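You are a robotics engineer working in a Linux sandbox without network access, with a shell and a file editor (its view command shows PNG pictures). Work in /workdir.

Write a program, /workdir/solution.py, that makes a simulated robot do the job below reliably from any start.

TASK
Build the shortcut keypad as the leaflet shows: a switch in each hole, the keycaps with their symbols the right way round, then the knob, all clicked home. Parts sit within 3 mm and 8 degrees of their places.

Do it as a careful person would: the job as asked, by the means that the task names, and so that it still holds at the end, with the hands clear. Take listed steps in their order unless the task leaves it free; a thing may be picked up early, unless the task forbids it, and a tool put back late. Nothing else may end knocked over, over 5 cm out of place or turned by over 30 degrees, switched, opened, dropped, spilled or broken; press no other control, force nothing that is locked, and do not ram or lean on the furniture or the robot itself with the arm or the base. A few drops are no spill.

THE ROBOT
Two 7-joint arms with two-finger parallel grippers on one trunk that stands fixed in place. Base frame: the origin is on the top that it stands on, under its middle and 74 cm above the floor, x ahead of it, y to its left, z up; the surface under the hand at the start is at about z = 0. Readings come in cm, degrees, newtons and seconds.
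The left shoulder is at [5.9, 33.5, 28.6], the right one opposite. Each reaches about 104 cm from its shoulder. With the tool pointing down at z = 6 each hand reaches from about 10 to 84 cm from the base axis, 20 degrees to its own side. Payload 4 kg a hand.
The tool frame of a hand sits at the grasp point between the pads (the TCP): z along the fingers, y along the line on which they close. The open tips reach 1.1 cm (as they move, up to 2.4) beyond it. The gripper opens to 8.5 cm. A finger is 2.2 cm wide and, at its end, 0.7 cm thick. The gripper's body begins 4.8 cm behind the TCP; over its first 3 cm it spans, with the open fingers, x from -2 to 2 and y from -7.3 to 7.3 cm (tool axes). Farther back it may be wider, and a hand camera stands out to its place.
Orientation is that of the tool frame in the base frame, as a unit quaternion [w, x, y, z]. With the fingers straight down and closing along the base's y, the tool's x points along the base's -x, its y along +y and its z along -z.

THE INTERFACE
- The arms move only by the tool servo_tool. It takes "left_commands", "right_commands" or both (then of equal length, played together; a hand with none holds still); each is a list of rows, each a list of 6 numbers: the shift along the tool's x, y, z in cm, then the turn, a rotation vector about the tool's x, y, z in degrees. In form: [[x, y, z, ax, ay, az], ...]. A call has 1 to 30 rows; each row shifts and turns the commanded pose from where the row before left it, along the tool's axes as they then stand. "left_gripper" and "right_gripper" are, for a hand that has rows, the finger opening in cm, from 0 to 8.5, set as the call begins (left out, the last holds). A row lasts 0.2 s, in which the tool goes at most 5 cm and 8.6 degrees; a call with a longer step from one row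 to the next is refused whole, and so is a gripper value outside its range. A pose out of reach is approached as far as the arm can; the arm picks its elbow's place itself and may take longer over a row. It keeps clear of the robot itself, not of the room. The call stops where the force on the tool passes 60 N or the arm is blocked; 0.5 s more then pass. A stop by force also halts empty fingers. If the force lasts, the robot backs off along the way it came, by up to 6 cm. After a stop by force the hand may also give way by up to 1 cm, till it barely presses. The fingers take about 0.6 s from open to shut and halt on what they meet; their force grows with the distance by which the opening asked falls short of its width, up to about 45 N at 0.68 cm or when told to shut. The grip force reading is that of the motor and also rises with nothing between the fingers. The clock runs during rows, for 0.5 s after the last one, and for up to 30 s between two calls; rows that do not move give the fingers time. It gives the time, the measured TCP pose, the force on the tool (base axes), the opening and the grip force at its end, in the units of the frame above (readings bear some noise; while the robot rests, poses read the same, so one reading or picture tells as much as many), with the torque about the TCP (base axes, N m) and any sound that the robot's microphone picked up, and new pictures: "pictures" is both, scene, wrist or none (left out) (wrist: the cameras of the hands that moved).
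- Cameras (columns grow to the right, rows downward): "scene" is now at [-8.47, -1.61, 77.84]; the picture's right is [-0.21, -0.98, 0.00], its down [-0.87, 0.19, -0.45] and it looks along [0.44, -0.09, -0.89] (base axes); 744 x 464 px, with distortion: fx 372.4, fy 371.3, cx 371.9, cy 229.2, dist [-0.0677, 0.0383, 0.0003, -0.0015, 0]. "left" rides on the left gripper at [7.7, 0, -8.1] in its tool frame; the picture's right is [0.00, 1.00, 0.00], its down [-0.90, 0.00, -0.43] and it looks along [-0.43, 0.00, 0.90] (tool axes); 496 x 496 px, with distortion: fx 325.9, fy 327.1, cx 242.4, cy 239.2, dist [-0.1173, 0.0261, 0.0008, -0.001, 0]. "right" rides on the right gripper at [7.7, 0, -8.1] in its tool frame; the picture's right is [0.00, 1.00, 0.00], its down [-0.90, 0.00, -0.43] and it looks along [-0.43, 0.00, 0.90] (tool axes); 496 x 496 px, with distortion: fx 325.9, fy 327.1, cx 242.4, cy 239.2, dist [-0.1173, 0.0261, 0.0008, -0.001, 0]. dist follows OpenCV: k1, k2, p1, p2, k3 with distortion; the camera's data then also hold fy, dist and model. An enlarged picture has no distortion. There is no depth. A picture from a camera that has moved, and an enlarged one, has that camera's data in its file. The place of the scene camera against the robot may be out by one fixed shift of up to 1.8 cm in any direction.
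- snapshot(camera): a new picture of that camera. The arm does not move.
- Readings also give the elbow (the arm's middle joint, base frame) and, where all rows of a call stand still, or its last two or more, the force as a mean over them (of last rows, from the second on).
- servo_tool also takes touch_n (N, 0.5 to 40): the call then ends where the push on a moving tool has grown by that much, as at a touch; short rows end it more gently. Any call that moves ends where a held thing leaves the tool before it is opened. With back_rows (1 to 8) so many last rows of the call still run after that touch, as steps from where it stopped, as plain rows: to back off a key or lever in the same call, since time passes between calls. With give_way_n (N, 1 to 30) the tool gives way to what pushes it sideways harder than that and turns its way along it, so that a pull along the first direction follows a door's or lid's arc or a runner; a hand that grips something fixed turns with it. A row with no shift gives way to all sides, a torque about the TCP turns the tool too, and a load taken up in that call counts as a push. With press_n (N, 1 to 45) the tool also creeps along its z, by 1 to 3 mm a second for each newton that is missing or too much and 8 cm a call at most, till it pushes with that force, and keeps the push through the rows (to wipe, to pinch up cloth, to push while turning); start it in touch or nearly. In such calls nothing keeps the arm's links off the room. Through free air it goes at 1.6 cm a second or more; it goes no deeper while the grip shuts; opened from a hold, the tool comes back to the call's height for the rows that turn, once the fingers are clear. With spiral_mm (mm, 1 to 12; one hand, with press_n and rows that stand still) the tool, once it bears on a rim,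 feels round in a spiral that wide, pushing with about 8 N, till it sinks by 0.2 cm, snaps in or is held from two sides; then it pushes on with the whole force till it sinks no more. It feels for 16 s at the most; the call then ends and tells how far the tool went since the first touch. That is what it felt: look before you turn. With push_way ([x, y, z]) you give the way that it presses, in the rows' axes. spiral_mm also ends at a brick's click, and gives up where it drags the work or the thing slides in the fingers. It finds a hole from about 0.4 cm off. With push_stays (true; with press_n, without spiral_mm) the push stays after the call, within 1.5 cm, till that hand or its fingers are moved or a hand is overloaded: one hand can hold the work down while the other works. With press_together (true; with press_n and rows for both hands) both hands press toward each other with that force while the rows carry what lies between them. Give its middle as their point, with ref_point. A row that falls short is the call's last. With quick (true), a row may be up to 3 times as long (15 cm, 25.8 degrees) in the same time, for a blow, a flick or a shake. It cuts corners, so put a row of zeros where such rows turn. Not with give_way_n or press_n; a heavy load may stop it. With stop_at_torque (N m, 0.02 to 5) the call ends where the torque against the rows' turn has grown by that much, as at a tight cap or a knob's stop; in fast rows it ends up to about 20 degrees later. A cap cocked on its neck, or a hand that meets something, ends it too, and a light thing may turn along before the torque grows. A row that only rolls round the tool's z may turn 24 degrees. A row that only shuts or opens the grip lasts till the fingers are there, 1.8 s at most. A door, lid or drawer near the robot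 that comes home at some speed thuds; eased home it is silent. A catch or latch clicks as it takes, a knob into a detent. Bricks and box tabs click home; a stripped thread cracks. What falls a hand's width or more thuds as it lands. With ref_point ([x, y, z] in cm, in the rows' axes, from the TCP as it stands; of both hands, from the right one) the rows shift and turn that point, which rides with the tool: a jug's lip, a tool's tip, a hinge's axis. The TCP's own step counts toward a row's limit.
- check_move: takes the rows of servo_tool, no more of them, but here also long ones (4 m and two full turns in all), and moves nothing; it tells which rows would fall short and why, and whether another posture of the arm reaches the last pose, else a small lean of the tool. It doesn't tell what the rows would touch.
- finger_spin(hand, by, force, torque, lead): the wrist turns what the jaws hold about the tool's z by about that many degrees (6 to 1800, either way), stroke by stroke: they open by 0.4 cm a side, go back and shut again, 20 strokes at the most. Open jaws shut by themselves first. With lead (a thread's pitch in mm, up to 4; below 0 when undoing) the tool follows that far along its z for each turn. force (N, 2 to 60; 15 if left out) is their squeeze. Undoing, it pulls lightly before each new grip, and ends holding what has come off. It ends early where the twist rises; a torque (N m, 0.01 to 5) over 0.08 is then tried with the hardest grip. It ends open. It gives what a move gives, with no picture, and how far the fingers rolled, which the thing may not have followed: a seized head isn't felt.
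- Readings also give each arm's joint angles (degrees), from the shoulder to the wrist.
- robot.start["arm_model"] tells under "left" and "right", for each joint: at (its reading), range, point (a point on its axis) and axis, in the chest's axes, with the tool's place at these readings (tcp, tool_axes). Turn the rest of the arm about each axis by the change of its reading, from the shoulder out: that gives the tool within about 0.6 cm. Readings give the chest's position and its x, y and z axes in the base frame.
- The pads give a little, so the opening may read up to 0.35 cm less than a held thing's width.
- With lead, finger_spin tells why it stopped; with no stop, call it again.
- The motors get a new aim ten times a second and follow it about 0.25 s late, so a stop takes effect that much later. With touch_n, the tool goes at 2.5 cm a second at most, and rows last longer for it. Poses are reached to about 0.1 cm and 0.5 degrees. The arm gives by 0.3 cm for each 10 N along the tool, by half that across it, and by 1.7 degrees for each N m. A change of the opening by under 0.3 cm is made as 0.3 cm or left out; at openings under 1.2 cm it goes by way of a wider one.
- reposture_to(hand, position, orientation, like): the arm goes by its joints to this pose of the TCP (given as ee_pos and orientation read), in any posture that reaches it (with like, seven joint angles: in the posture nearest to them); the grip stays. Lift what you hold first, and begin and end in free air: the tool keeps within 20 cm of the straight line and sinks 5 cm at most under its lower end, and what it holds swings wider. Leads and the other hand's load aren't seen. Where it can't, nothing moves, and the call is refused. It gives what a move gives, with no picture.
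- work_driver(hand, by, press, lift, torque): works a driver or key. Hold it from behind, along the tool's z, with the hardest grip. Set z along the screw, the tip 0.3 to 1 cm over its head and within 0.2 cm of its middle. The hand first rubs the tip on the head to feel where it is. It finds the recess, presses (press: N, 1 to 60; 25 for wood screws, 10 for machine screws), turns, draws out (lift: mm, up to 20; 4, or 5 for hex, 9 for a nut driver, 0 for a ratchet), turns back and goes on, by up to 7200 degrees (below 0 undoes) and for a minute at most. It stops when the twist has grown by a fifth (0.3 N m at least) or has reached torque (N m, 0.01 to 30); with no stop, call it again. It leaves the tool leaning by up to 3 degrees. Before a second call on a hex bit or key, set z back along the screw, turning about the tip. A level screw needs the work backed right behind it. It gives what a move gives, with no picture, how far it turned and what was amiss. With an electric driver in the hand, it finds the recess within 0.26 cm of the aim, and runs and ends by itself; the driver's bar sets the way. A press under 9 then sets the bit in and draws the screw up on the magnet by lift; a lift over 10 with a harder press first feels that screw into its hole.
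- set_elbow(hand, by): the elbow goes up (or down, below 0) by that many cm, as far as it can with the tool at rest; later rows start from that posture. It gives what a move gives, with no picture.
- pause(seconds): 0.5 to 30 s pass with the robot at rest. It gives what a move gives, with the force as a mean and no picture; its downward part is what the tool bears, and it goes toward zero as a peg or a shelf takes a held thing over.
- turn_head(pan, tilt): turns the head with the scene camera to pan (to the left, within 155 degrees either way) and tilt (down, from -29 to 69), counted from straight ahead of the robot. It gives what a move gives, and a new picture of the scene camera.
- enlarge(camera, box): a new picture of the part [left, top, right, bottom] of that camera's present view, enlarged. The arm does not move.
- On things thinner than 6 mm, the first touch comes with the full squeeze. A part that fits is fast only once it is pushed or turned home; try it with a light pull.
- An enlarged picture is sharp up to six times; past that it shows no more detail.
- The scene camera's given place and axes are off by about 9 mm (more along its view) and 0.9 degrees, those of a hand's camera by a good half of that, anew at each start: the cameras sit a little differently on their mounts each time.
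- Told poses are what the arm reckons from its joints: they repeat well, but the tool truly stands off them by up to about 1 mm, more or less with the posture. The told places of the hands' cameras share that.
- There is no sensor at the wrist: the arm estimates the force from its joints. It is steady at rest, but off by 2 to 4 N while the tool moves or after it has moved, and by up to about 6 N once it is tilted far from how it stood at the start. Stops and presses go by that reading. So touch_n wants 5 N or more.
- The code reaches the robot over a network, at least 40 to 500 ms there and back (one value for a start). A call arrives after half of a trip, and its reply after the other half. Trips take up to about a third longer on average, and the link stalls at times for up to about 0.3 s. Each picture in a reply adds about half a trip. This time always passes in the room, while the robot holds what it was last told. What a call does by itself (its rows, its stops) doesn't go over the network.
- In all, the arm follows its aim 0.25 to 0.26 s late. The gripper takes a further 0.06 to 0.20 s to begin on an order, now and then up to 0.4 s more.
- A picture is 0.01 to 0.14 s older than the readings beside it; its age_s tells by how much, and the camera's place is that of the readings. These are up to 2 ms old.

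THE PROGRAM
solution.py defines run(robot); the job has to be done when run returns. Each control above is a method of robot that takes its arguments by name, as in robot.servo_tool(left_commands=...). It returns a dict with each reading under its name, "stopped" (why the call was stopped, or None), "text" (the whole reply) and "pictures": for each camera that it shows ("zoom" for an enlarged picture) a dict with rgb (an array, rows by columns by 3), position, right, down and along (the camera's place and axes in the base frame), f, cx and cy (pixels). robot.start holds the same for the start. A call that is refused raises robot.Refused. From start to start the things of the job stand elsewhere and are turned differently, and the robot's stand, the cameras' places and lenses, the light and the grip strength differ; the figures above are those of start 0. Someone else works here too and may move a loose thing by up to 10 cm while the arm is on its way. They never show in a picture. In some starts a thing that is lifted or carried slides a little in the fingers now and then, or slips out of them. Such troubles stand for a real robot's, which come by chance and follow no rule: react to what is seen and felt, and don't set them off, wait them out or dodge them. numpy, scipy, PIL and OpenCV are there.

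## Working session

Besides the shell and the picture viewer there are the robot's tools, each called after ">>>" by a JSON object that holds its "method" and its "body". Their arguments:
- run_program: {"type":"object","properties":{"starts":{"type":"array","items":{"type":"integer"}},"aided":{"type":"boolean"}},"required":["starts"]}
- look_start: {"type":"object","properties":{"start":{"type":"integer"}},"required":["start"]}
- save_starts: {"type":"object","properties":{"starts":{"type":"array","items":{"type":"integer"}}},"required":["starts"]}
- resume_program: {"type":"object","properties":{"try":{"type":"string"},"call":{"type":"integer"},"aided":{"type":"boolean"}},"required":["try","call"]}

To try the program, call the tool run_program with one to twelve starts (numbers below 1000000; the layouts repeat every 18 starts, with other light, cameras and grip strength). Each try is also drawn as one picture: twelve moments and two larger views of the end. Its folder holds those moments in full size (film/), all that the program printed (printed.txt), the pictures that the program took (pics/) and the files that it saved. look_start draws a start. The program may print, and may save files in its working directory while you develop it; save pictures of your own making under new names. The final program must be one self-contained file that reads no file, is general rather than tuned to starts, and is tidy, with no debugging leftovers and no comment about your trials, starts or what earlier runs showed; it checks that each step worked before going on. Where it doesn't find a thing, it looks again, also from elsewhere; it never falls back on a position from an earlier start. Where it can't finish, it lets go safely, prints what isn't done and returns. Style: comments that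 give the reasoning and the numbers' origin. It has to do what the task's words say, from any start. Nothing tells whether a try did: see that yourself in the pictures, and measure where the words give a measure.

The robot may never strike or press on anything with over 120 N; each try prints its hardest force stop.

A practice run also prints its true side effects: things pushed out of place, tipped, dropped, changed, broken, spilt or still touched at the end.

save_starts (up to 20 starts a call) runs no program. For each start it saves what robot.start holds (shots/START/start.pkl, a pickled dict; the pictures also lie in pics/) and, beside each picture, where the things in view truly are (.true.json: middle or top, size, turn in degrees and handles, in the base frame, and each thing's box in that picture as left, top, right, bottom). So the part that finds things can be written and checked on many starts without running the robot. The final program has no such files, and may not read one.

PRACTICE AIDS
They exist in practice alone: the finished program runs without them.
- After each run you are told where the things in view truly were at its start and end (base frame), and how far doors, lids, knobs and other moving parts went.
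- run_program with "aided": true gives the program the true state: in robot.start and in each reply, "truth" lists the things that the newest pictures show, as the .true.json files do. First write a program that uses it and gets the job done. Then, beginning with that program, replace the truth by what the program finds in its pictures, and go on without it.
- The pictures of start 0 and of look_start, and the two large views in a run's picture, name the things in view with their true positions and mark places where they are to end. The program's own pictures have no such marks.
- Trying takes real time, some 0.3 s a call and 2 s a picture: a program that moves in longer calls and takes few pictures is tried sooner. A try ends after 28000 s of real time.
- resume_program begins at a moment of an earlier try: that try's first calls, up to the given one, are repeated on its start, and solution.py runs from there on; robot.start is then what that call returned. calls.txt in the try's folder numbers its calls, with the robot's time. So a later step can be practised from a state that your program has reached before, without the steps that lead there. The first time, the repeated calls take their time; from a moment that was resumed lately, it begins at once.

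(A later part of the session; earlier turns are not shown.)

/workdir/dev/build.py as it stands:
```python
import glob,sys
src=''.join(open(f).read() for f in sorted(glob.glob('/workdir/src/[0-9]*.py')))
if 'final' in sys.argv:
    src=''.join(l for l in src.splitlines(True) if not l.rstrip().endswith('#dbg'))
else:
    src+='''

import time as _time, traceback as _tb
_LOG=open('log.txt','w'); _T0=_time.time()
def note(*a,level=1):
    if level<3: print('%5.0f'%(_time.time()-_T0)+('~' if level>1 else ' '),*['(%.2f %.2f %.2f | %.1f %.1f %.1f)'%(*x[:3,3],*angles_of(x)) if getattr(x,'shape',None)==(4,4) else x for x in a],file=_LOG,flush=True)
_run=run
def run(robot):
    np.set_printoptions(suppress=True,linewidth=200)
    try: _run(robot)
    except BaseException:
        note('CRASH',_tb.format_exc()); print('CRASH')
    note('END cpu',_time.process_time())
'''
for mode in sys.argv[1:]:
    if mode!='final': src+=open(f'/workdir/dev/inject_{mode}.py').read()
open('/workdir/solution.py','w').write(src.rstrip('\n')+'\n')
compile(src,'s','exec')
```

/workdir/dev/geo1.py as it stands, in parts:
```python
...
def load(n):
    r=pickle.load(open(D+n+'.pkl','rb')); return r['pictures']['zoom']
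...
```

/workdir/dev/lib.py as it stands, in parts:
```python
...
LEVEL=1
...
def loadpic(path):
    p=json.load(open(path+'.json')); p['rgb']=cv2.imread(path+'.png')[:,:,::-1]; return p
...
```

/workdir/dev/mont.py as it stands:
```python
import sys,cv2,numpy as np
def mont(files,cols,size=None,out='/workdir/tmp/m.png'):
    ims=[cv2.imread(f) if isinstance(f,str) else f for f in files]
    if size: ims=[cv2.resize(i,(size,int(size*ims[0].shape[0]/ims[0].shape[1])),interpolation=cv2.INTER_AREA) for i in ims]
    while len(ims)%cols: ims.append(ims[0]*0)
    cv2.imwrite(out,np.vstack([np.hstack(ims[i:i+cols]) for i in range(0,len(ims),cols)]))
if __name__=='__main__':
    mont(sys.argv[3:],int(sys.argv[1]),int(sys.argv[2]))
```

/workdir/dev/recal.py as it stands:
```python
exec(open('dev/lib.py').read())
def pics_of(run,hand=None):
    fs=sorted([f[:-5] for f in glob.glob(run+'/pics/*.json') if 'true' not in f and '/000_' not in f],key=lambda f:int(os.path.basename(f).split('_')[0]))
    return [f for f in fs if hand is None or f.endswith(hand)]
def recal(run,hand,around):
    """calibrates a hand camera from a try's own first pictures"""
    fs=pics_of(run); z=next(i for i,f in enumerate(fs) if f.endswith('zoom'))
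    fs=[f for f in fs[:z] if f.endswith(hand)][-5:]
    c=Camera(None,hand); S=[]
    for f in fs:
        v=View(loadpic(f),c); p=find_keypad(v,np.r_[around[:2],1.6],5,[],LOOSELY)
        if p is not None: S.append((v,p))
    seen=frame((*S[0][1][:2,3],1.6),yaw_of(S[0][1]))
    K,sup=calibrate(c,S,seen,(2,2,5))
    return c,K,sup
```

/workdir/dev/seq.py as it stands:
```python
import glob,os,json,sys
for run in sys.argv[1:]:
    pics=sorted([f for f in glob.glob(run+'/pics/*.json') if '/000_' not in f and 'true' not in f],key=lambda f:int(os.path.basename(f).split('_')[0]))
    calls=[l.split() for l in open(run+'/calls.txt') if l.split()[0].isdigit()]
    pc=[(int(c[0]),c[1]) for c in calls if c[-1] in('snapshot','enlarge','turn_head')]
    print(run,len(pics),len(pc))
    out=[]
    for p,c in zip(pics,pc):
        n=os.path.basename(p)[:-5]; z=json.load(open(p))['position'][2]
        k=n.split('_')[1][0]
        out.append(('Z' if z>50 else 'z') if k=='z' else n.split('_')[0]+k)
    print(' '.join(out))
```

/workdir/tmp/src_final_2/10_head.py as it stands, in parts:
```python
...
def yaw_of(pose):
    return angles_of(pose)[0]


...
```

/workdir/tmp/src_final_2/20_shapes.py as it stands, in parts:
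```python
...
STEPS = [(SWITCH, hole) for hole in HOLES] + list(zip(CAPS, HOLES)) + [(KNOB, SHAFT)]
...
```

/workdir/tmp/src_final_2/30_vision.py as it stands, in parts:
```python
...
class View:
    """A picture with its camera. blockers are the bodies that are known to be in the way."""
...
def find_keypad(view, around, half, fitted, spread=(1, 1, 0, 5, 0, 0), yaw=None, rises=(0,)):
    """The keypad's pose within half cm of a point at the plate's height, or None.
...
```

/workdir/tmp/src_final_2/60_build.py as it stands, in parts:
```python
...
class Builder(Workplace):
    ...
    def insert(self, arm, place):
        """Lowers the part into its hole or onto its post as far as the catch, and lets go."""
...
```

View /workdir/tmp/m.png

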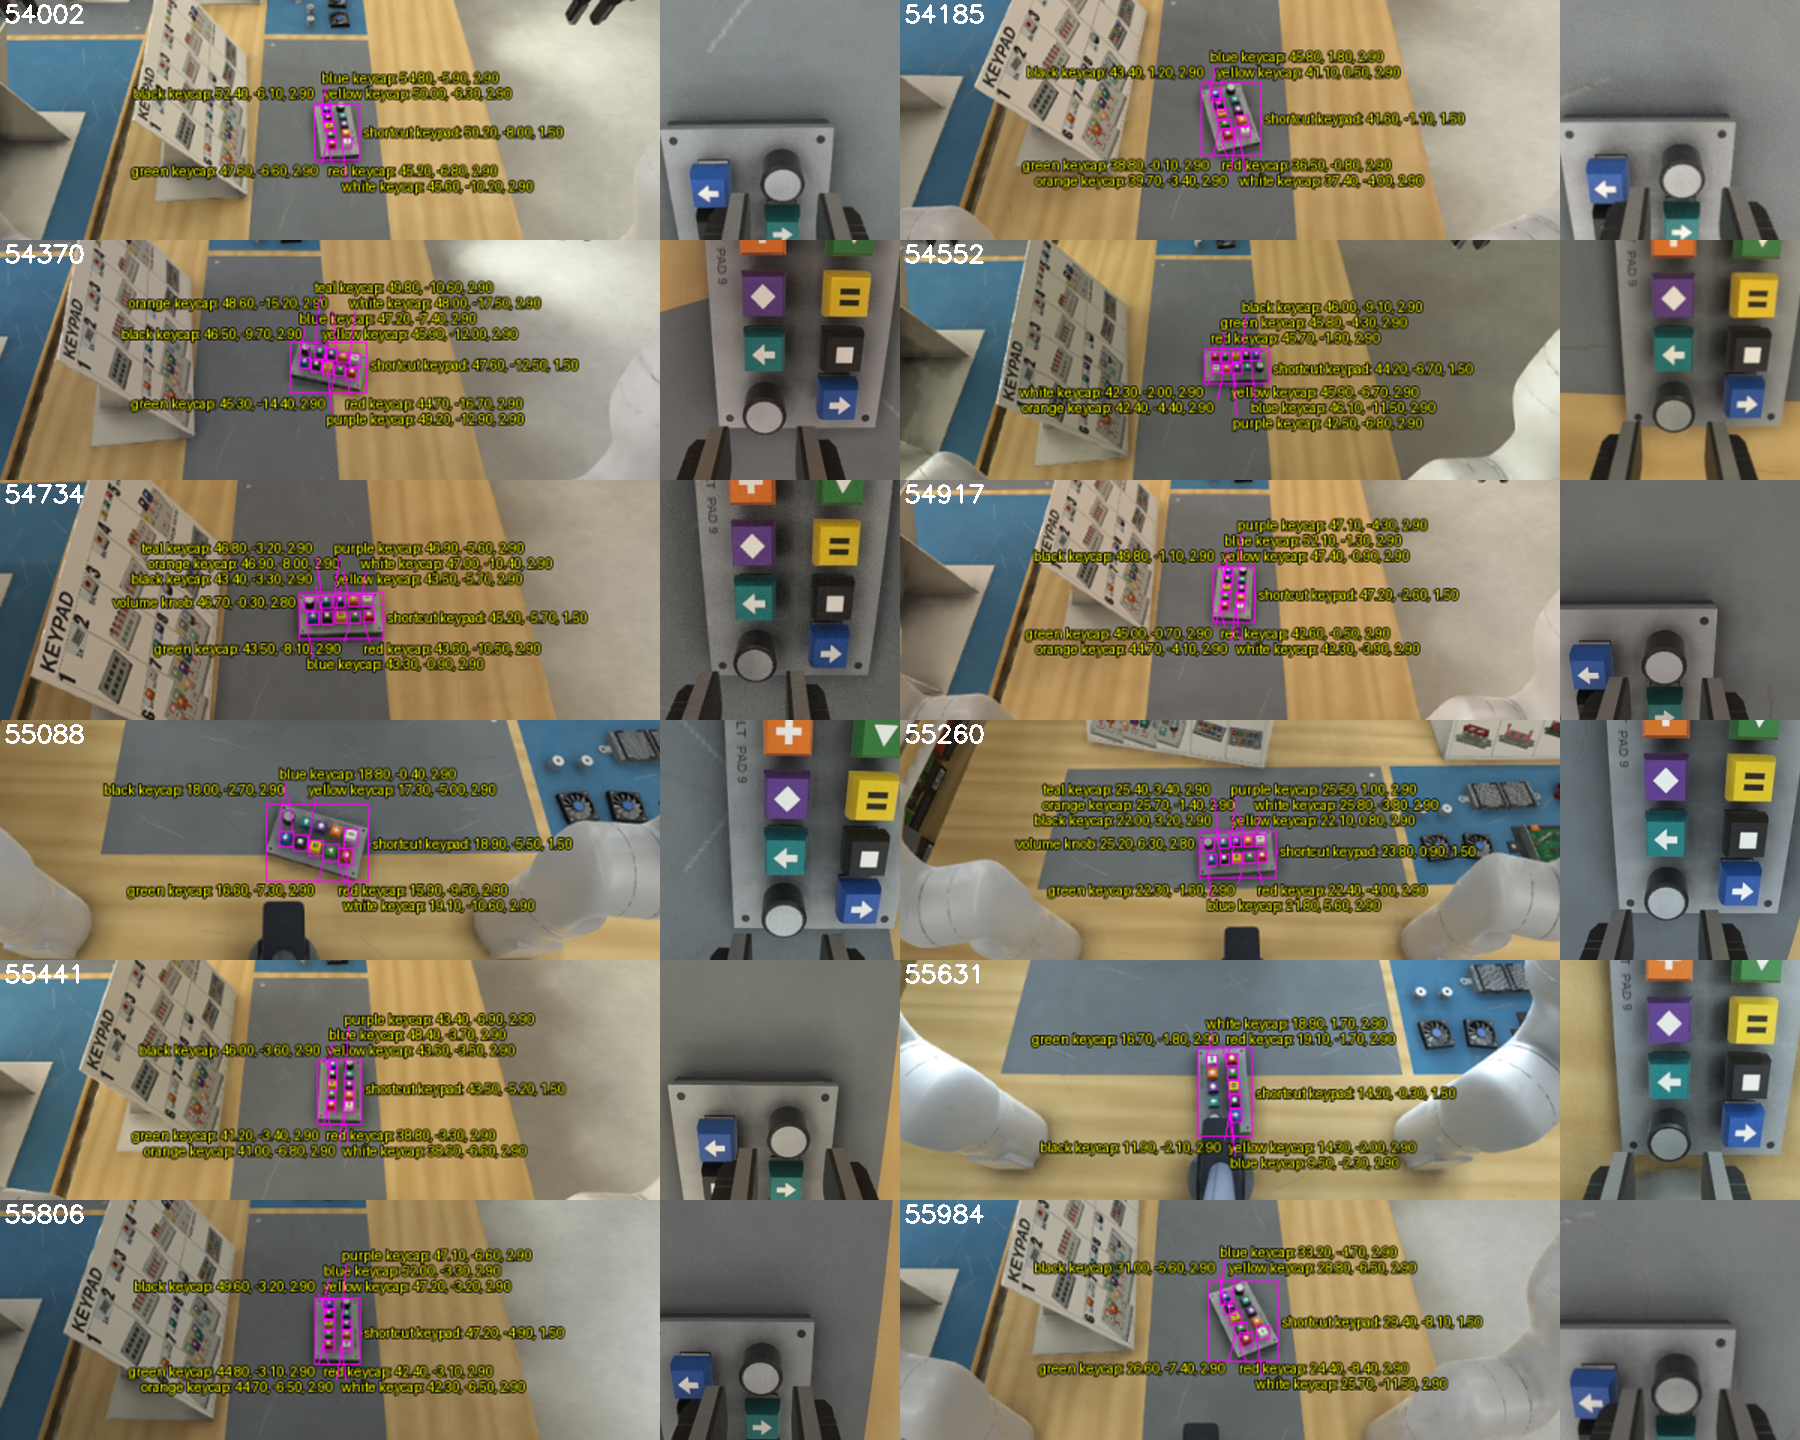

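```bash
cd /workdir && cat > tmp/mv.py <<'EOF'
exec(open('dev/recal.py').read()); LEVEL=0
run=sys.argv[1]; K0=(float(sys.argv[2]),float(sys.argv[3]))
C={h:recal(run,h,K0) for h in ('left','right')}
fs=pics_of(run); z=next(i for i,f in enumerate(fs) if f.endswith('zoom')); K=C['right'][1]; last=None
for f in fs[z:]:
    h=f.split('_')[-1]
    if h not in C: continue
    v=View(loadpic(f),C[h][0])
    if np.linalg.norm(v.eye[:2]-K[:2,3])>15 or v.eye[2]>18.5: continue
    best=None
    for n in (0,9,14,18):
        p=find_keypad(v,K[:3,3],3,STEPS[:n],yaw=yaw_of(K))
        if p is not None: best=p; break
    if best is not None: print(os.path.basename(f),round(v.eye[2],1),best[:2,3].round(2),round(yaw_of(best),1),flush=True)
EOF
timeout 560 python tmp/mv.py runs/036_start54917 46 -4.6
```

```text
142_left 15.9 [46.15 -4.66] -5.8
158_left 15.9 [46.15 -4.7 ] -5.5
184_left 15.9 [46.13 -4.73] -5.5
193_left 15.9 [46.13 -4.75] -5.5
218_left 15.9 [46.14 -4.76] -5.5
234_left 15.9 [46.49 -3.98] -5.9
245_left 17.3 [46.42 -3.94] -5.9
333_left 15.8 [47.33 -2.65] -4.8
478_right 16.7 [47.15 -2.45] -4.9
483_right 16.1 [47.17 -2.45] -4.9
496_right 14.5 [47.2  -2.47] -4.9
504_right 15.8 [47.19 -2.45] -4.9
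532_right 14.6 [47.18 -2.45] -4.8
539_right 15.6 [47.19 -2.45] -4.8
573_right 16.1 [47.15 -2.44] -4.9
628_right 15.6 [47.2  -2.41] -4.8
641_right 16.1 [47.21 -2.4 ] -4.9
669_right 15.7 [47.21 -2.43] -4.9
699_right 16.7 [47.16 -2.44] -4.9
704_right 16.1 [47.2  -2.33] -3.9
753_right 14.5 [47.2  -2.45] -4.9
763_right 15.6 [47.19 -2.44] -4.9
786_right 14.4 [47.21 -2.43] -4.9
793_right 15.5 [47.22 -2.41] -4.9
832_right 15.7 [47.22 -2.42] -4.9
865_right 15.8 [47.23 -2.41] -4.8
```

```bash
cd /workdir && python dev/seq.py runs/036_start54917 | cut -c1-700; cat dev/callof.py; python - <<'EOF'
import glob,os,cv2,sys,numpy as np
sys.path.insert(0,'dev')
from mont import mont
fs=sorted(glob.glob('runs/036_start54917/pics/*.png'),key=lambda f:int(os.path.basename(f).split('_')[0]))
ims=[]
for f in fs:
    n=int(os.path.basename(f).split('_')[0])
    if 205<=n<=345:
        im=cv2.resize(cv2.imread(f),(300,300)); cv2.putText(im,os.path.basename(f),(4,20),0,.6,(255,255,255),2); ims.append(im)
mont(ims,6,out='tmp/m.png')
EOF
```

```text
runs/036_start54917 109 109
012s 020l 026s 031l 040l 047l 051l 058l 062l 074r 083r 090r 095r 101r 106r 109s Z 111s Z Z Z Z Z Z Z Z Z 128l z 142l 158l 169l z 184l 193l 204l z 218l 234l 245l z 259l 269l 280l z 293l 309l 319l z 333l 346l 356l z 370l 380l 391l z 405l 412l 427r z 440r 447r 459r 478r 483r z 496r 504r 516r z 532r 539r 549r 567r 573r z 587r 597r 607r z 621r 628r 641r z 657r 669r 682r 699r 704r z 718r 730r 740r z 753r 763r 773r z 786r 793r 804r z 820r 832r 845r z 858r 865r
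exec(open('dev/held_set.py').read().split("if __name__")[0])
run=sys.argv[1]; S=held_set(run)
pics=sorted([f for f in glob.glob(run+'/pics/*.json') if '/000_' not in f and 'true' not in f],key=lambda f:int(os.path.basename(f).split('_')[0]))
calls=[l.split() for l in open(run+'/calls.txt') if l.split()[0].isdigit()]
pc=[int(c[0]) for c in calls if c[-1] in('snapshot','enlarge','turn_head')]
for e in S:
    if e['kind'].name.startswith(sys.argv[2]):
        n=pc[pics.index(e['path']+'.json')]; print(e['kind'].name,e['hand'],n,[(c[0],c[1],c[-1][:5]) for c in calls if n<=int(c[0])<n+9])
```

View /workdir/tmp/m.png

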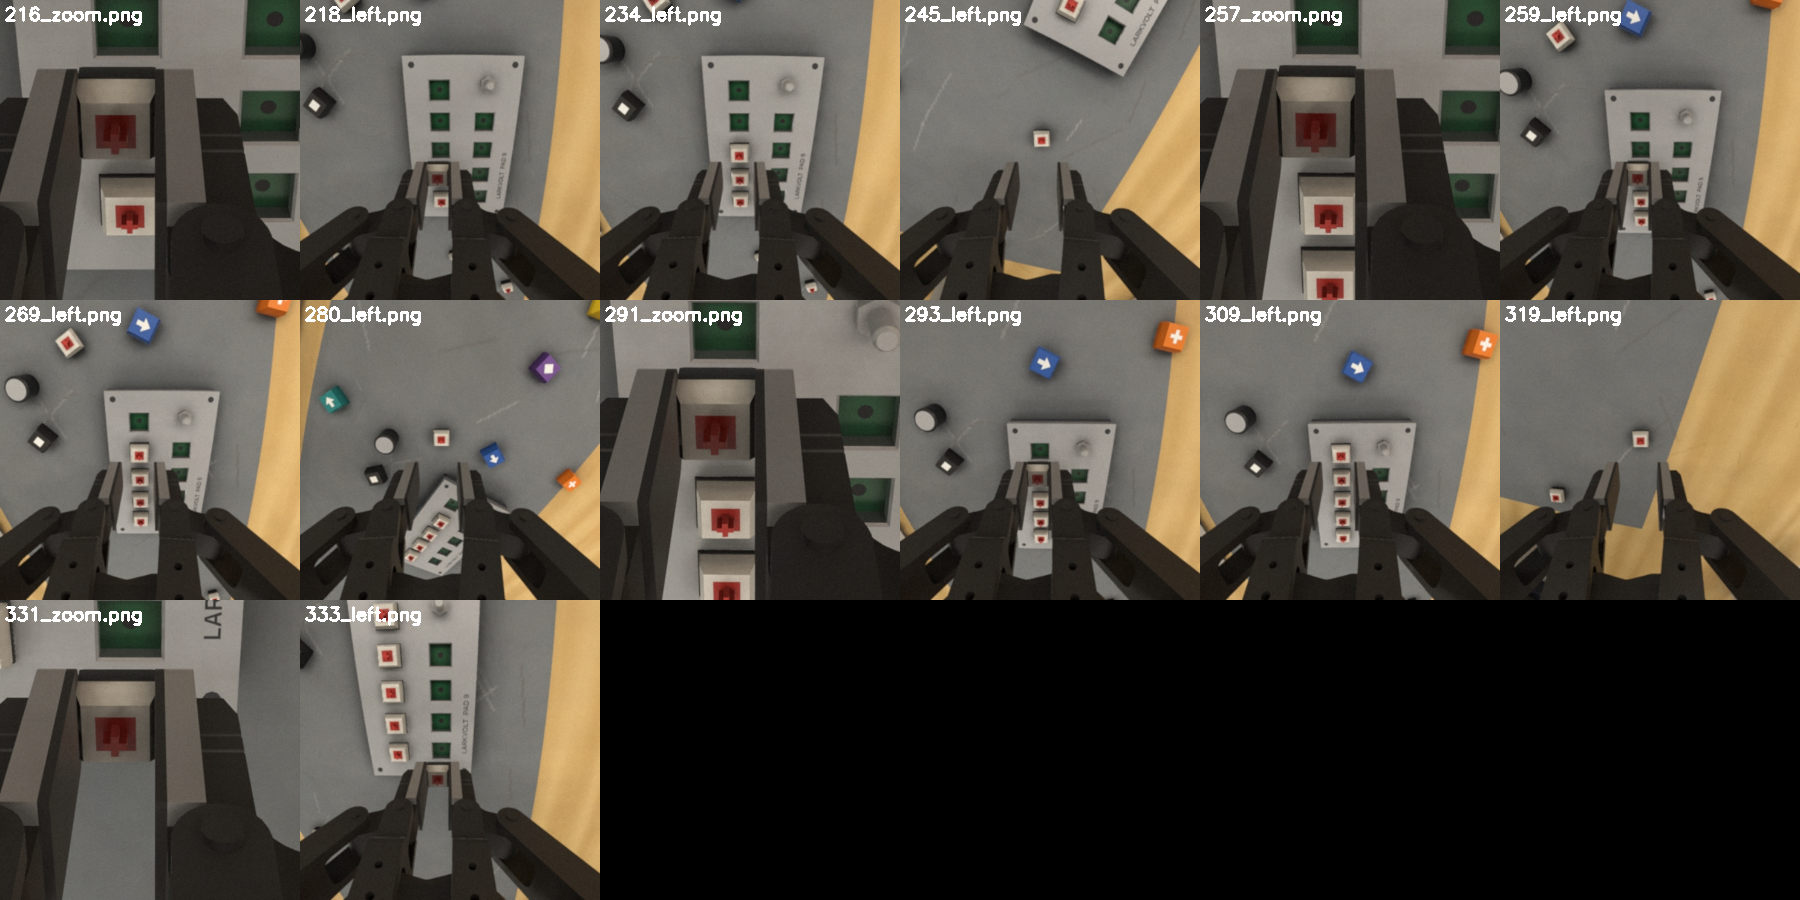

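```bash
cd /workdir && python - <<'EOF'
import glob,os
run='runs/036_start54917'
pics=sorted([f for f in glob.glob(run+'/pics/*.json') if '/000_' not in f and 'true' not in f],key=lambda f:int(os.path.basename(f).split('_')[0]))
calls=[l.split() for l in open(run+'/calls.txt') if l.split()[0].isdigit()]
pc=[int(c[0]) for c in calls if c[-1] in('snapshot','enlarge','turn_head')]
N={int(os.path.basename(p).split('_')[0]):c for p,c in zip(pics,pc)}
for a,b in ((142,158),(184,193),(218,234),(259,269),(293,309),(333,346)):
    print(a,b,[round(float(calls[i][1])-float(calls[i-1][1]),1) for i in range(N[a],N[b])])
EOF
grep -h "felt" runs/02[6-9]*/log.txt runs/030*/log.txt runs/021*/log.txt | wc -l; grep -h " touch " runs/02[6-9]*/log.txt runs/030*/log.txt runs/021*/log.txt | wc -l; grep -H -B3 -A4 "felt" runs/026*/log.txt | grep -v "~" | cut -c1-170 | head -70
```

```text
142 158 [1.4, 1.9, 1.1, 1.1, 1.1, 1.1, 1.1, 2.5, 9.1, 1.7, 1.1, 1.2, 0.2]
184 193 [1.5, 1.9, 1.1, 3.1, 1.5, 1.1, 1.3, 0.2]
218 234 [1.4, 1.9, 1.1, 1.1, 1.1, 1.2, 1.1, 2.4, 15.3, 2.1, 1.1, 1.1, 1.2, 0.3]
259 269 [1.4, 1.9, 2.5, 10.9, 1.9, 1.2, 1.1, 1.2, 0.3]
293 309 [1.5, 1.9, 1.1, 1.2, 1.1, 1.1, 1.2, 2.4, 17.5, 1.9, 1.1, 1.2, 1.2, 0.2]
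333 346 [1.5, 1.9, 1.1, 1.1, 1.1, 1.1, 1.1, 3.3, 1.5, 1.1, 1.3, 0.1]
6
357
runs/026_start20/log.txt-  621    touch [ 0.06 -0.01  0.42] [-0.2  0.   0. ] [-1.1, 0.7, -0.4]
runs/026_start20/log.txt-  625     heard snap
runs/026_start20/log.txt-  625     STOP stopped in row 3 (left hand): it sank and bears again, or is held from two sides; the commanded pose is now the measured one (43.9
runs/026_start20/log.txt:  625    felt [-0.07  0.05 -0.01] True 1.44
runs/026_start20/log.txt-  630    keypad fit (48.83 -16.80 1.60 | -2.8 -0.0 0.0) 1.0 0.82
runs/026_start20/log.txt-  630    home? switch [0.03 0.   0.1 ] 0.1 (1.0, 0.97, [0.96])
--
runs/026_start27/log.txt- 1084    touch [-0.03  0.1   1.01] [ 0.1 -0.4  0.1] [0.3, -0.6, -1.3]
runs/026_start27/log.txt- 1093     STOP stopped in row 3 (right hand): it sank and bears again, or is held from two sides; the commanded pose is now the measured one (23.
runs/026_start27/log.txt: 1093    felt [-0.09 -0.05  0.03] False 1.92
runs/026_start27/log.txt- 1097    keypad fit (21.62 -4.29 1.59 | -47.3 -0.0 0.0) 0.96 0.78
runs/026_start27/log.txt- 1097    home? knob [-0.03 -0.03  0.1 ] -1.2 (1.0, 0.62, [0.98])
runs/026_start27/log.txt- 1105     heard snap
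```

```bash
cd /workdir && cat > dev/spirals.py <<'EOF'
import glob,os,sys,json
# insertions (a zoom of the held part, then a plain view, then moves) that hold one long call
tot=n=0
for run in sys.argv[1:]:
    pics=sorted([f for f in glob.glob(run+'/pics/*.json') if '/000_' not in f and 'true' not in f],key=lambda f:int(os.path.basename(f).split('_')[0]))
    calls=[l.split() for l in open(run+'/calls.txt') if l.split()[0].isdigit()]
    pc=[int(c[0]) for c in calls if c[-1] in('snapshot','enlarge','turn_head')]
    out=[];k=0
    for i,p in enumerate(pics[:-2]):
        if 'zoom' in p and json.load(open(p))['position'][2]<50 and 'zoom' not in pics[i+1]:
            k+=1; tot+=1
            d=[(round(float(calls[j][1])-float(calls[j-1][1]),1)) for j in range(pc[i+1],pc[i+2]) if calls[j][-1]=='servo_tool']
            if any(calls[j][-1]=='check_move' for j in range(pc[i+1],pc[i+2])): continue
            long=[x for x in d[2:] if x>4.6]
            if long: out.append(f"{k}{os.path.basename(pics[i+1]).split('_')[1][0]}:{long[0]}"); n+=1
    if out: print(run,' '.join(out))
print(n,'of',tot)
EOF
python dev/spirals.py runs/03[1256]_start*; python dev/build.py
```

```text
runs/031_start108 7r:9.1
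runs/031_start1205 1l:17.7 4l:17.6
runs/031_start310 4l:6.2
runs/031_start419 3l:17.2
runs/031_start529 2r:17.3
runs/031_start914 8l:9.9
runs/032_start13003 1r:13.8 7r:9.6
runs/032_start5013 1l:17.7 5l:17.4
runs/032_start7014 6r:7.2
runs/032_start8018 7r:17.4
runs/032_start9011 18l:17.2
runs/035_start36008 11r:17.3
runs/035_start36181 6r:17.3
runs/035_start36909 1l:17.3
runs/035_start37093 15r:11.8 16r:9.7
runs/035_start37275 1r:9.2
runs/035_start37440 6r:16.9 8r:15.4
runs/035_start37623 1r:10.4 2r:17.4 4r:17.2 5r:17.0 9r:17.4
runs/036_start54917 1l:9.1 3l:15.3 4l:10.9 5l:17.5
runs/036_start55088 11l:17.2
runs/036_start55631 2l:7.0 6l:16.9
runs/036_start55984 15r:16.9 19r:17.5
36 of 915
```

>>> {"method": "run_program", "body": {"starts": [54917], "aided": true}}

```text
start 54917: the program ran to its end; ended at 1551 s after 977 calls; force stops 0; side effects: none; picture: runs/037_start54917/film.png
truly, at the start (base frame, cm): shortcut keypad middle [46.0, -4.6, 1.5], turned -6.0 degrees; key mechanism middle [23.2, -9.8, 0.8], turned 105.0 degrees; key mechanism middle [57.9, 2.2, 0.8], turned 26.0 degrees; key mechanism middle [26.1, -5.5, 0.8], turned 79.0 degrees; key mechanism middle [31.7, 11.8, 0.8], turned 78.0 degrees; key mechanism middle [44.7, 9.6, 0.8], turned -175.0 degrees; key mechanism middle [15.2, 12.7, 0.8], turned 103.0 degrees; key mechanism middle [31.2, -3.1, 0.8], turned -159.0 degrees; key mechanism middle [46.8, -15.8, 0.8], turned 152.0 degrees; key mechanism middle [14.2, -2.5, 0.8], turned -170.0 degrees; red keycap middle [72.3, 3.4, 0.6], turned 106.0 degrees; green keycap middle [73.4, -14.3, 0.6], turned 146.0 degrees; yellow keycap middle [73.7, -4.5, 0.6], turned -78.0 degrees; black keycap middle [51.0, 6.6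, 0.6], turned -141.0 degrees; blue keycap middle [58.4, -3.1, 0.6], turned 148.0 degrees; white keycap middle [77.7, -3.9, 0.6], turned 0.0 degrees
truly, at the end (base frame, cm): shortcut keypad middle [46.7, -4.0, 1.5], turned -6.0 degrees; key mechanism middle [51.7, -2.8, 1.9], turned 85.0 degrees; key mechanism middle [49.3, -2.5, 1.9], turned -6.0 degrees; key mechanism middle [42.1, -1.8, 1.9], turned 85.0 degrees; key mechanism middle [41.8, -5.2, 1.9], turned 84.0 degrees; key mechanism middle [48.9, -5.9, 1.9], turned -96.0 degrees; key mechanism middle [46.6, -5.7, 1.9], turned 85.0 degrees; key mechanism middle [44.5, -2.1, 1.9], turned 174.0 degrees; key mechanism middle [46.9, -2.3, 1.9], turned 175.0 degrees; key mechanism middle [44.2, -5.4, 1.9], turned 174.0 degrees; red keycap middle [42.1, -1.8, 2.9], turned 85.0 degrees; green keycap middle [44.5, -2.1, 2.9], turned -5.0 degrees; yellow keycap middle [46.9, -2.3, 2.9], turned -6.0 degrees; black keycap middle [49.3, -2.5, 2.9], turned 174.0 degrees; blue keycap middle [51.7, -2.8, 2.9], turned -5.0 degrees; white keycap middle [41.8, -5.2, 2.9], turned -5.0 degrees
The switch needs another go: the part has slipped out of the left hand.
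The switch needs another go: the part has slipped out of the right hand.
The white keycap needs another go: the part has slipped out of the right hand.
```

```bash
cd /workdir; grep -n "calibrate\|=== step\| held\|settle\|hover\|touch\|felt\|home?\|keypad fit\|STOP" runs/037_start54917/log.txt | cut -c1-190 | sed -n 1,150p
```

```text
22:   78  calibrate left 5 [ 0.727  0.405 -0.25   0.105 -0.461  0.055 -0.527 -0.254 -0.277] rms px 0.25 [1.07 1.   0.93] 0.05 1.0 [224. 212. 209. 249. 203.]
40:  121  calibrate right 5 [ 0.15  -0.11   0.494 -0.12  -0.001 -0.064 -0.038 -0.173  0.057] rms px 0.25 [1.07 0.99 0.94] 0.11 1.0 [181. 179. 199. 192. 182.]
45:  127  calibrate scene 1 [ 0.166 -0.524 -1.829 -0.046  0.322 -1.161  0.     0.    -0.   ] rms px 0.25 [1.14 0.98 0.88] 2.542 1.0 [231.]
48:  155  === step 0 switch
54:  162~    settle [ 0.12 -0.01  4.42] [ 0.  -0.3  0. ]
59:  172    held [-0.064  0.009  2.982] [179.8   0.7   0.4] moved [-0.08  0.04  0.08] 0.8 1.44
60:  175    keypad fit (46.04 -4.66 1.63 | -6.1 0.0 0.0) 1.0 0.7
62:  183    keypad fit (46.05 -4.66 1.63 | -6.1 -0.0 -0.0) 1.0 0.75
63:  183    home? switch [-0.14 -0.03  0.1 ] 1.4 (1.0, 0.32, [-0.14])
70:  197~    settle [0.02 0.03 4.43] [-0.  0. -0.]
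72:  198~    settle [-0.01 -0.03  1.97] [0.  0.  0.1]
83:  223~    settle [-0.03  0.02  4.35] [0.  0.1 0.2]
88:  234    held [-0.113 -0.003  3.022] [-90.4  -0.8   0.3] moved [-0.08 -0.02  0.13] 0.78 1.44
89:  236    keypad fit (46.06 -4.72 1.62 | -5.8 -0.0 -0.0) 1.0 0.7
91:  239~    settle [ 0.01 -0.02  0.67] [-0.2 -0.2 -0.1]
92:  239    hover [ 0.01 -0.02  0.67] [-0.2 -0.2 -0.1]
94:  242    touch [ 0.02 -0.05  0.34] [-0.2 -0.2 -0.1] [-0.9, 0.8, 0.4]
96:  248     STOP stopped in row 3 (left hand): it sank and bears again, or is held from two sides; the commanded pose is now the measured one (41.49 -2.40 4.03 | 174.6 179.8 0.9)
97:  248    felt [-0.06  0.12 -0.11] True 1.44
98:  251    keypad fit (46.06 -4.67 1.62 | -6.2 0.0 -0.0) 1.0 0.66
99:  251    home? switch [ 0.05 -0.    0.1 ] 0.3 (1.0, 0.88, [0.94])
107:  274    keypad fit (46.05 -4.67 1.61 | -6.1 -0.0 -0.0) 0.98 0.67
108:  274  === step 1 switch
114:  280~    settle [-0.07  0.01  4.43] [-0.2 -0.  -0. ]
119:  292    held [-0.068  0.011  3.019] [179.6   0.1   0.5] moved [-0.09  0.04  0.13] 0.82 1.44
120:  294    keypad fit (46.03 -4.65 1.62 | -6.1 -0.0 -0.0) 1.0 0.71
122:  298~    settle [-0.03 -0.03  0.71] [0.1 0.1 0.2]
123:  299~    settle [-0.03 -0.04  0.73] [-0.1  0.2  0.1]
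124:  300~    settle [-0.03 -0.04  0.73] [-0.1  0.2  0.1]
125:  301~    settle [0.06 0.03 0.71] [-0.1  0.2  0.1]
126:  302~    settle [-0.04 -0.04  0.71] [-0.1  0.2  0.1]
127:  304    hover [-0.04 -0.04  0.71] [-0.1  0.2  0.1]
129:  307    touch [-0.01 -0.03  0.04] [-0.1  0.1  0.1] [-0.8, 0.2, 1.6]
130:  311    keypad fit (46.06 -4.65 1.61 | -6.2 -0.0 -0.0) 1.0 0.73
131:  311    home? switch [0.01 0.   0.1 ] -0.3 (1.0, 0.76, [0.94])
136:  320  === step 2 switch
142:  324~    settle [ 0.04 -0.    4.42] [0.  0.  0.3]
147:  334    held [-0.134  0.009  3.017] [-90.4  -0.3   0.4] moved [-0.07  0.02  0.11] 0.82 1.44
148:  336    keypad fit (46.08 -4.64 1.62 | -6.2 -0.0 -0.0) 1.0 0.72
150:  340~    settle [ 0.04 -0.01  0.73] [-0.2  0.   0.1]
151:  340    hover [ 0.04 -0.01  0.73] [-0.2  0.   0.1]
153:  342    touch [ 0.05 -0.06  0.38] [-0.2  0.   0.1] [0.5, -0.7, 1.3]
155:  347     STOP stopped in row 3 (left hand): it sank and bears again, or is held from two sides; the commanded pose is now the measured one (46.33 -2.89 4.04 | 174.4 179.8 0.8)
156:  347    felt [-0.05  0.05 -0.09] True 1.44
157:  351    keypad fit (46.10 -4.61 1.60 | -6.1 -0.0 -0.0) 1.0 0.71
158:  351    home? switch [ 0.05 -0.01  0.1 ] 0.4 (1.0, 0.72, [0.94])
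166:  375    keypad fit (46.08 -4.61 1.63 | -6.1 0.0 0.0) 1.0 0.69
167:  375  === step 3 switch
173:  381~    settle [-0.    0.01  4.45] [-0.   0.1 -0. ]
178:  391    held [-0.069  0.009  3.046] [-179.8   -0.     0.2] moved [-0.11 -0.02  0.11] 0.79 1.44
179:  393    keypad fit (46.09 -4.63 1.61 | -6.2 -0.0 -0.0) 0.99 0.73
181:  396~    settle [-0.03  0.03  0.73] [-0.   0.1  0.1]
182:  396    hover [-0.03  0.03  0.73] [-0.   0.1  0.1]
184:  400    touch [-0.05  0.03  0.01] [-0.   0.1  0.1] [-0.2, -0.5, 2.2]
185:  403    keypad fit (46.09 -4.62 1.61 | -6.2 -0.0 -0.0) 0.99 0.74
186:  403    home? switch [-0.   -0.01  0.1 ] -0.9 (1.0, 0.85, [0.94])
191:  413  === step 4 switch
197:  418~    settle [0.05 0.02 4.43] [-0.2 -0.1  0. ]
202:  428    held [-0.115  0.006  3.004] [179.6   0.1   0.5] moved [-0.04  0.05  0.1 ] 0.81 1.44
203:  430    keypad fit (46.10 -4.61 1.61 | -6.2 -0.0 -0.0) 0.98 0.84
205:  433~    settle [-0.    0.03  0.71] [ 0.1  0.2 -0.1]
206:  433    hover [-0.    0.03  0.71] [ 0.1  0.2 -0.1]
208:  436    touch [ 0.01 -0.    0.33] [ 0.2  0.1 -0.1] [0.1, -0.4, 0.7]
210:  441     STOP stopped in row 3 (left hand): it sank and bears again, or is held from two sides; the commanded pose is now the measured one (51.09 -3.40 4.03 | 174.3 179.7 0.5)
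211:  441    felt [-0.08  0.02 -0.09] True 1.44
212:  444    keypad fit (46.11 -4.61 1.61 | -6.2 -0.0 -0.0) 0.99 0.8
213:  444    home? switch [0.03 0.   0.1 ] 0.0 (1.0, 0.71, [0.93])
221:  468    keypad fit (46.13 -4.62 1.62 | -6.2 0.0 -0.0) 0.97 0.78
222:  468  === step 5 switch
228:  474~    settle [-0.04  0.    4.34] [ 0.2 -0.1  0.2]
233:  485    held [0.019 0.016 3.007] [-89.8   0.1   0.4] moved [-0.03 -0.02  0.07] 0.82 1.44
234:  487    keypad fit (46.13 -4.65 1.60 | -6.2 -0.0 -0.0) 0.97 0.81
236:  491~    settle [-0.01  0.01  0.74] [0.1 0.  0.2]
237:  491    hover [-0.01  0.01  0.74] [0.1 0.  0.2]
239:  493    touch [-0.01  0.01  0.33] [0.1 0.  0.2] [0.4, 0.4, 0.2]
240:  506     STOP stopped in row 3 (left hand): it sank and bears again, or is held from two sides; the commanded pose is now the measured one (41.20 -5.89 4.15 | 173.8 -179.0 -0.1)
241:  506    felt [ 0.07 -0.09  0.04] False 1.44
242:  510    keypad fit (46.28 -4.74 1.59 | -6.4 -0.0 0.0) 0.99 0.79
243:  510    home? switch [0.   0.03 0.1 ] -0.1 (1.0, 0.86, [0.94])
248:  521  === step 6 switch
254:  526~    settle [-0.   -0.07  4.33] [ 0.1  0.  -0.3]
259:  538    held [-0.089  0.015  3.02 ] [179.6   0.2   0.1] moved [-0.11  0.09  0.1 ] 0.82 1.44
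260:  541    keypad fit (46.27 -4.73 1.57 | -6.4 -0.0 0.0) 0.99 0.8
262:  545~    settle [0.   0.01 0.73] [ 0.2 -0.3  0.1]
263:  545    hover [0.   0.01 0.73] [ 0.2 -0.3  0.1]
265:  548    touch [-0.05 -0.01  0.08] [ 0.2 -0.3  0.1] [1.6, -0.7, 2.4]
266:  552    keypad fit (46.28 -4.75 1.56 | -6.3 -0.0 0.0) 0.99 0.82
267:  552    home? switch [-0.   0.   0.1] 0.1 (1.0, 0.83, [0.93])
272:  561  === step 7 switch
279:  570~    settle [ 0.05 -0.01  4.4 ] [-0.2  0.3  0.1]
284:  581    held [-0.045  0.005  2.923] [179.7   0.4   0.2] moved [0.04 0.01 0.02] 0.94 1.44
285:  584    keypad fit (46.30 -4.63 1.58 | -6.3 0.0 -0.0) 1.0 0.87
287:  587~    settle [-0.02  0.01  0.74] [ 0.1 -0.  -0.2]
288:  587    hover [-0.02  0.01  0.74] [ 0.1 -0.  -0.2]
290:  591    touch [-0.01  0.    0.15] [ 0.1 -0.  -0.2] [0.3, -0.1, 1.6]
291:  594    keypad fit (46.31 -4.65 1.59 | -6.3 0.0 -0.0) 1.0 0.88
292:  594    home? switch [-0.02  0.02  0.1 ] -0.1 (1.0, 0.97, [0.95])
297:  604  === step 8 switch
307:  637~    settle [-0.01  0.04  4.33] [ 0.3  0.1 -0.1]
319:  666~    settle [-0.03 -0.07  4.4 ] [ 0.1 -0.   0.2]
323:  671     STOP stopped in row 2 (right hand): the held thing left the tool; the commanded pose is now the measured one (39.95 -13.47 7.32 | 173.0 -179.7 0.4)
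326:  681    keypad fit (46.26 -4.63 1.59 | -6.3 0.0 0.0) 1.0 0.89
327:  681    home? switch [-0.   0.   0.1] -0.0 (1.0, 0.0, [-0.21])
332:  694    keypad fit (46.27 -4.67 1.59 | -6.3 -0.0 -0.0) 1.0 0.9
333:  694    home? switch [-0.03  0.13  0.1 ] -1.6 (1.0, 0.31, [-0.4])
341:  709    keypad fit (46.28 -4.63 1.60 | -6.3 -0.0 0.0) 1.0 0.89
342:  709    home? switch [0.07 0.01 0.1 ] 0.2 (1.0, 0.2, [0.22])
346:  719    keypad fit (46.28 -4.67 1.58 | -6.3 -0.0 -0.0) 1.0 0.89
347:  719    home? switch [-0.  -0.   0.1] 0.0 (1.0, 0.0, [-0.24])
362:  739~    settle [ 0.07 -0.04  4.45] [-0.1  0.  -0. ]
374:  769~    settle [ 0.04 -0.06  4.38] [ 0.1  0.2 -0. ]
379:  779    held [-0.106  0.014  2.99 ] [-90.5  -0.2   0.3] moved [-0.07  0.1   0.06] 0.78 1.44
380:  782    keypad fit (46.28 -4.72 1.60 | -6.4 -0.0 0.0) 0.98 0.8
382:  785~    settle [0.01 0.03 0.7 ] [ 0.1  0.1 -0.1]
383:  785    hover [0.01 0.03 0.7 ] [ 0.1  0.1 -0.1]
385:  788    touch [0.01 0.   0.34] [-0.1  0.1 -0.1] [-0.6, -0.8, 0.8]
386:  818    felt [0.43 0.77 0.02] False 1.44
388:  823    keypad fit (46.70 -4.41 1.58 | -5.8 -0.0 -0.0) 0.35 0.48
390:  824    keypad fit (46.74 -4.00 1.59 | -5.8 -0.0 0.0) 1.0 0.77
392:  824    home? switch [-0.01 -0.01  0.1 ] -0.2 (1.0, 0.83, [0.94])
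397:  834  === step 9 red keycap
405:  842~    settle [-0.    0.04  4.4 ] [ 0.1 -0.1 -0.2]
417:  866~    settle [0.03 0.06 4.43] [0.  0.2 0.2]
422:  876    held [-0.089  0.031  2.484] [179.8   0.   -0.2] moved [-0.05  0.01  0.08] 0.86 1.8
423:  878    keypad fit (46.73 -4.00 1.62 | -5.9 -0.0 -0.0) 1.0 0.85
425:  882~    settle [-0.1  -0.03  0.63] [-0.1 -0.3  0.1]
426:  883~    settle [-0.01 -0.03  0.65] [-0.1 -0.3  0.1]
427:  883    hover [-0.01 -0.03  0.65] [-0.1 -0.3  0.1]
429:  885    touch [-0.02 -0.07  0.11] [-0.1 -0.3  0.1] [-1.5, -0.6, 1.5]
430:  889    keypad fit (46.76 -4.03 1.62 | -5.9 -0.0 -0.0) 0.98 0.75
431:  889    home? red keycap [-0.01  0.01  0.1 ] -0.0 (1.0, 0.86, [0.97])
438:  905  === step 10 green keycap
445:  918~    settle [ 0.05 -0.03  4.42] [-0.1 -0.2 -0.2]
450:  938    held [0.049 0.011 2.439] [179.8  -1.3  -0. ] moved [-0.01  0.07  0.04] 0.83 1.8
451:  940    keypad fit (46.71 -3.95 1.59 | -5.8 0.0 -0.0) 1.0 0.91
453:  944~    settle [0.01 0.01 0.62] [ 0.1  0.2 -0.3]
454:  944    hover [0.01 0.01 0.62] [ 0.1  0.2 -0.3]
456:  948    touch [0.04 0.01 0.16] [ 0.1  0.2 -0.3] [-0.1, -1.0, 0.7]
457:  952    keypad fit (46.70 -3.94 1.56 | -5.8 -0.0 -0.0) 1.0 0.84
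458:  952    home? green keycap [0.01 0.03 0.11] -0.4 (1.0, 0.95, [0.97, 0.84, 0.79, 0.84])
463:  963  === step 11 yellow keycap
471:  971~    settle [-0.03 -0.01  4.36] [ 0.  -0.2  0.1]
483:  997~    settle [-0.02  0.04  4.32] [-0.3  0.1  0.1]
488: 1008    held [-0.039  0.006  2.425] [179.7  -0.6   0.5] moved [0.02 0.01 0.03] 0.89 1.8
489: 1011    keypad fit (46.71 -3.95 1.60 | -5.8 0.0 0.0) 1.0 0.93
491: 1015~    settle [-0.02  0.    0.53] [ 0.3  0.1 -0.1]
492: 1015    hover [-0.02  0.    0.53] [ 0.3  0.1 -0.1]
495: 1019    touch [ 0.01 -0.01  0.01] [ 0.2  0.1 -0.1] [0.6, -0.1, 0.1]
496: 1023    keypad fit (46.72 -3.93 1.58 | -5.7 0.0 0.0) 1.0 0.82
497: 1023    home? yellow keycap [0.06 0.   0.1 ] -0.3 (1.0, 1.0, [0.94, 0.87])
```

```bash
cd /workdir && python dev/build.py final && cmp solution.py tmp/final_2.py && echo identical && wc solution.py && ls src dev runs | tail -80
```

```text
identical
  2088  12621 101378 solution.py
025_start15
026_start20
026_start21
026_start24
026_start27
026_start28
026_start30
026_start37
026_start47
027_start14
027_start4
028_start11
028_start2
028_start8
028_start9
029_start11
030_start11
030_start5
031_start1023
031_start108
031_start1114
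031_start1205
031_start218
031_start310
031_start419
031_start529
031_start602
031_start713
031_start805
031_start914
032_start10010
032_start11002
032_start12015
032_start13003
032_start2017
032_start3009
032_start4002
032_start5013
032_start6004
032_start7014
032_start8018
032_start9011
033_start1
033_start13
034_start1
034_start13
035_start36008
035_start36181
035_start36366
035_start36551
035_start36724
035_start36909
035_start37093
035_start37275
035_start37440
035_start37623
035_start37807
035_start37996
036_start54002
036_start54185
036_start54370
036_start54552
036_start54734
036_start54917
036_start55088
036_start55260
036_start55441
036_start55631
036_start55806
036_start55984
037_start54917

src:
10_head.py
20_shapes.py
30_vision.py
40_arm.py
50_job.py
60_build.py
90_run.py
```

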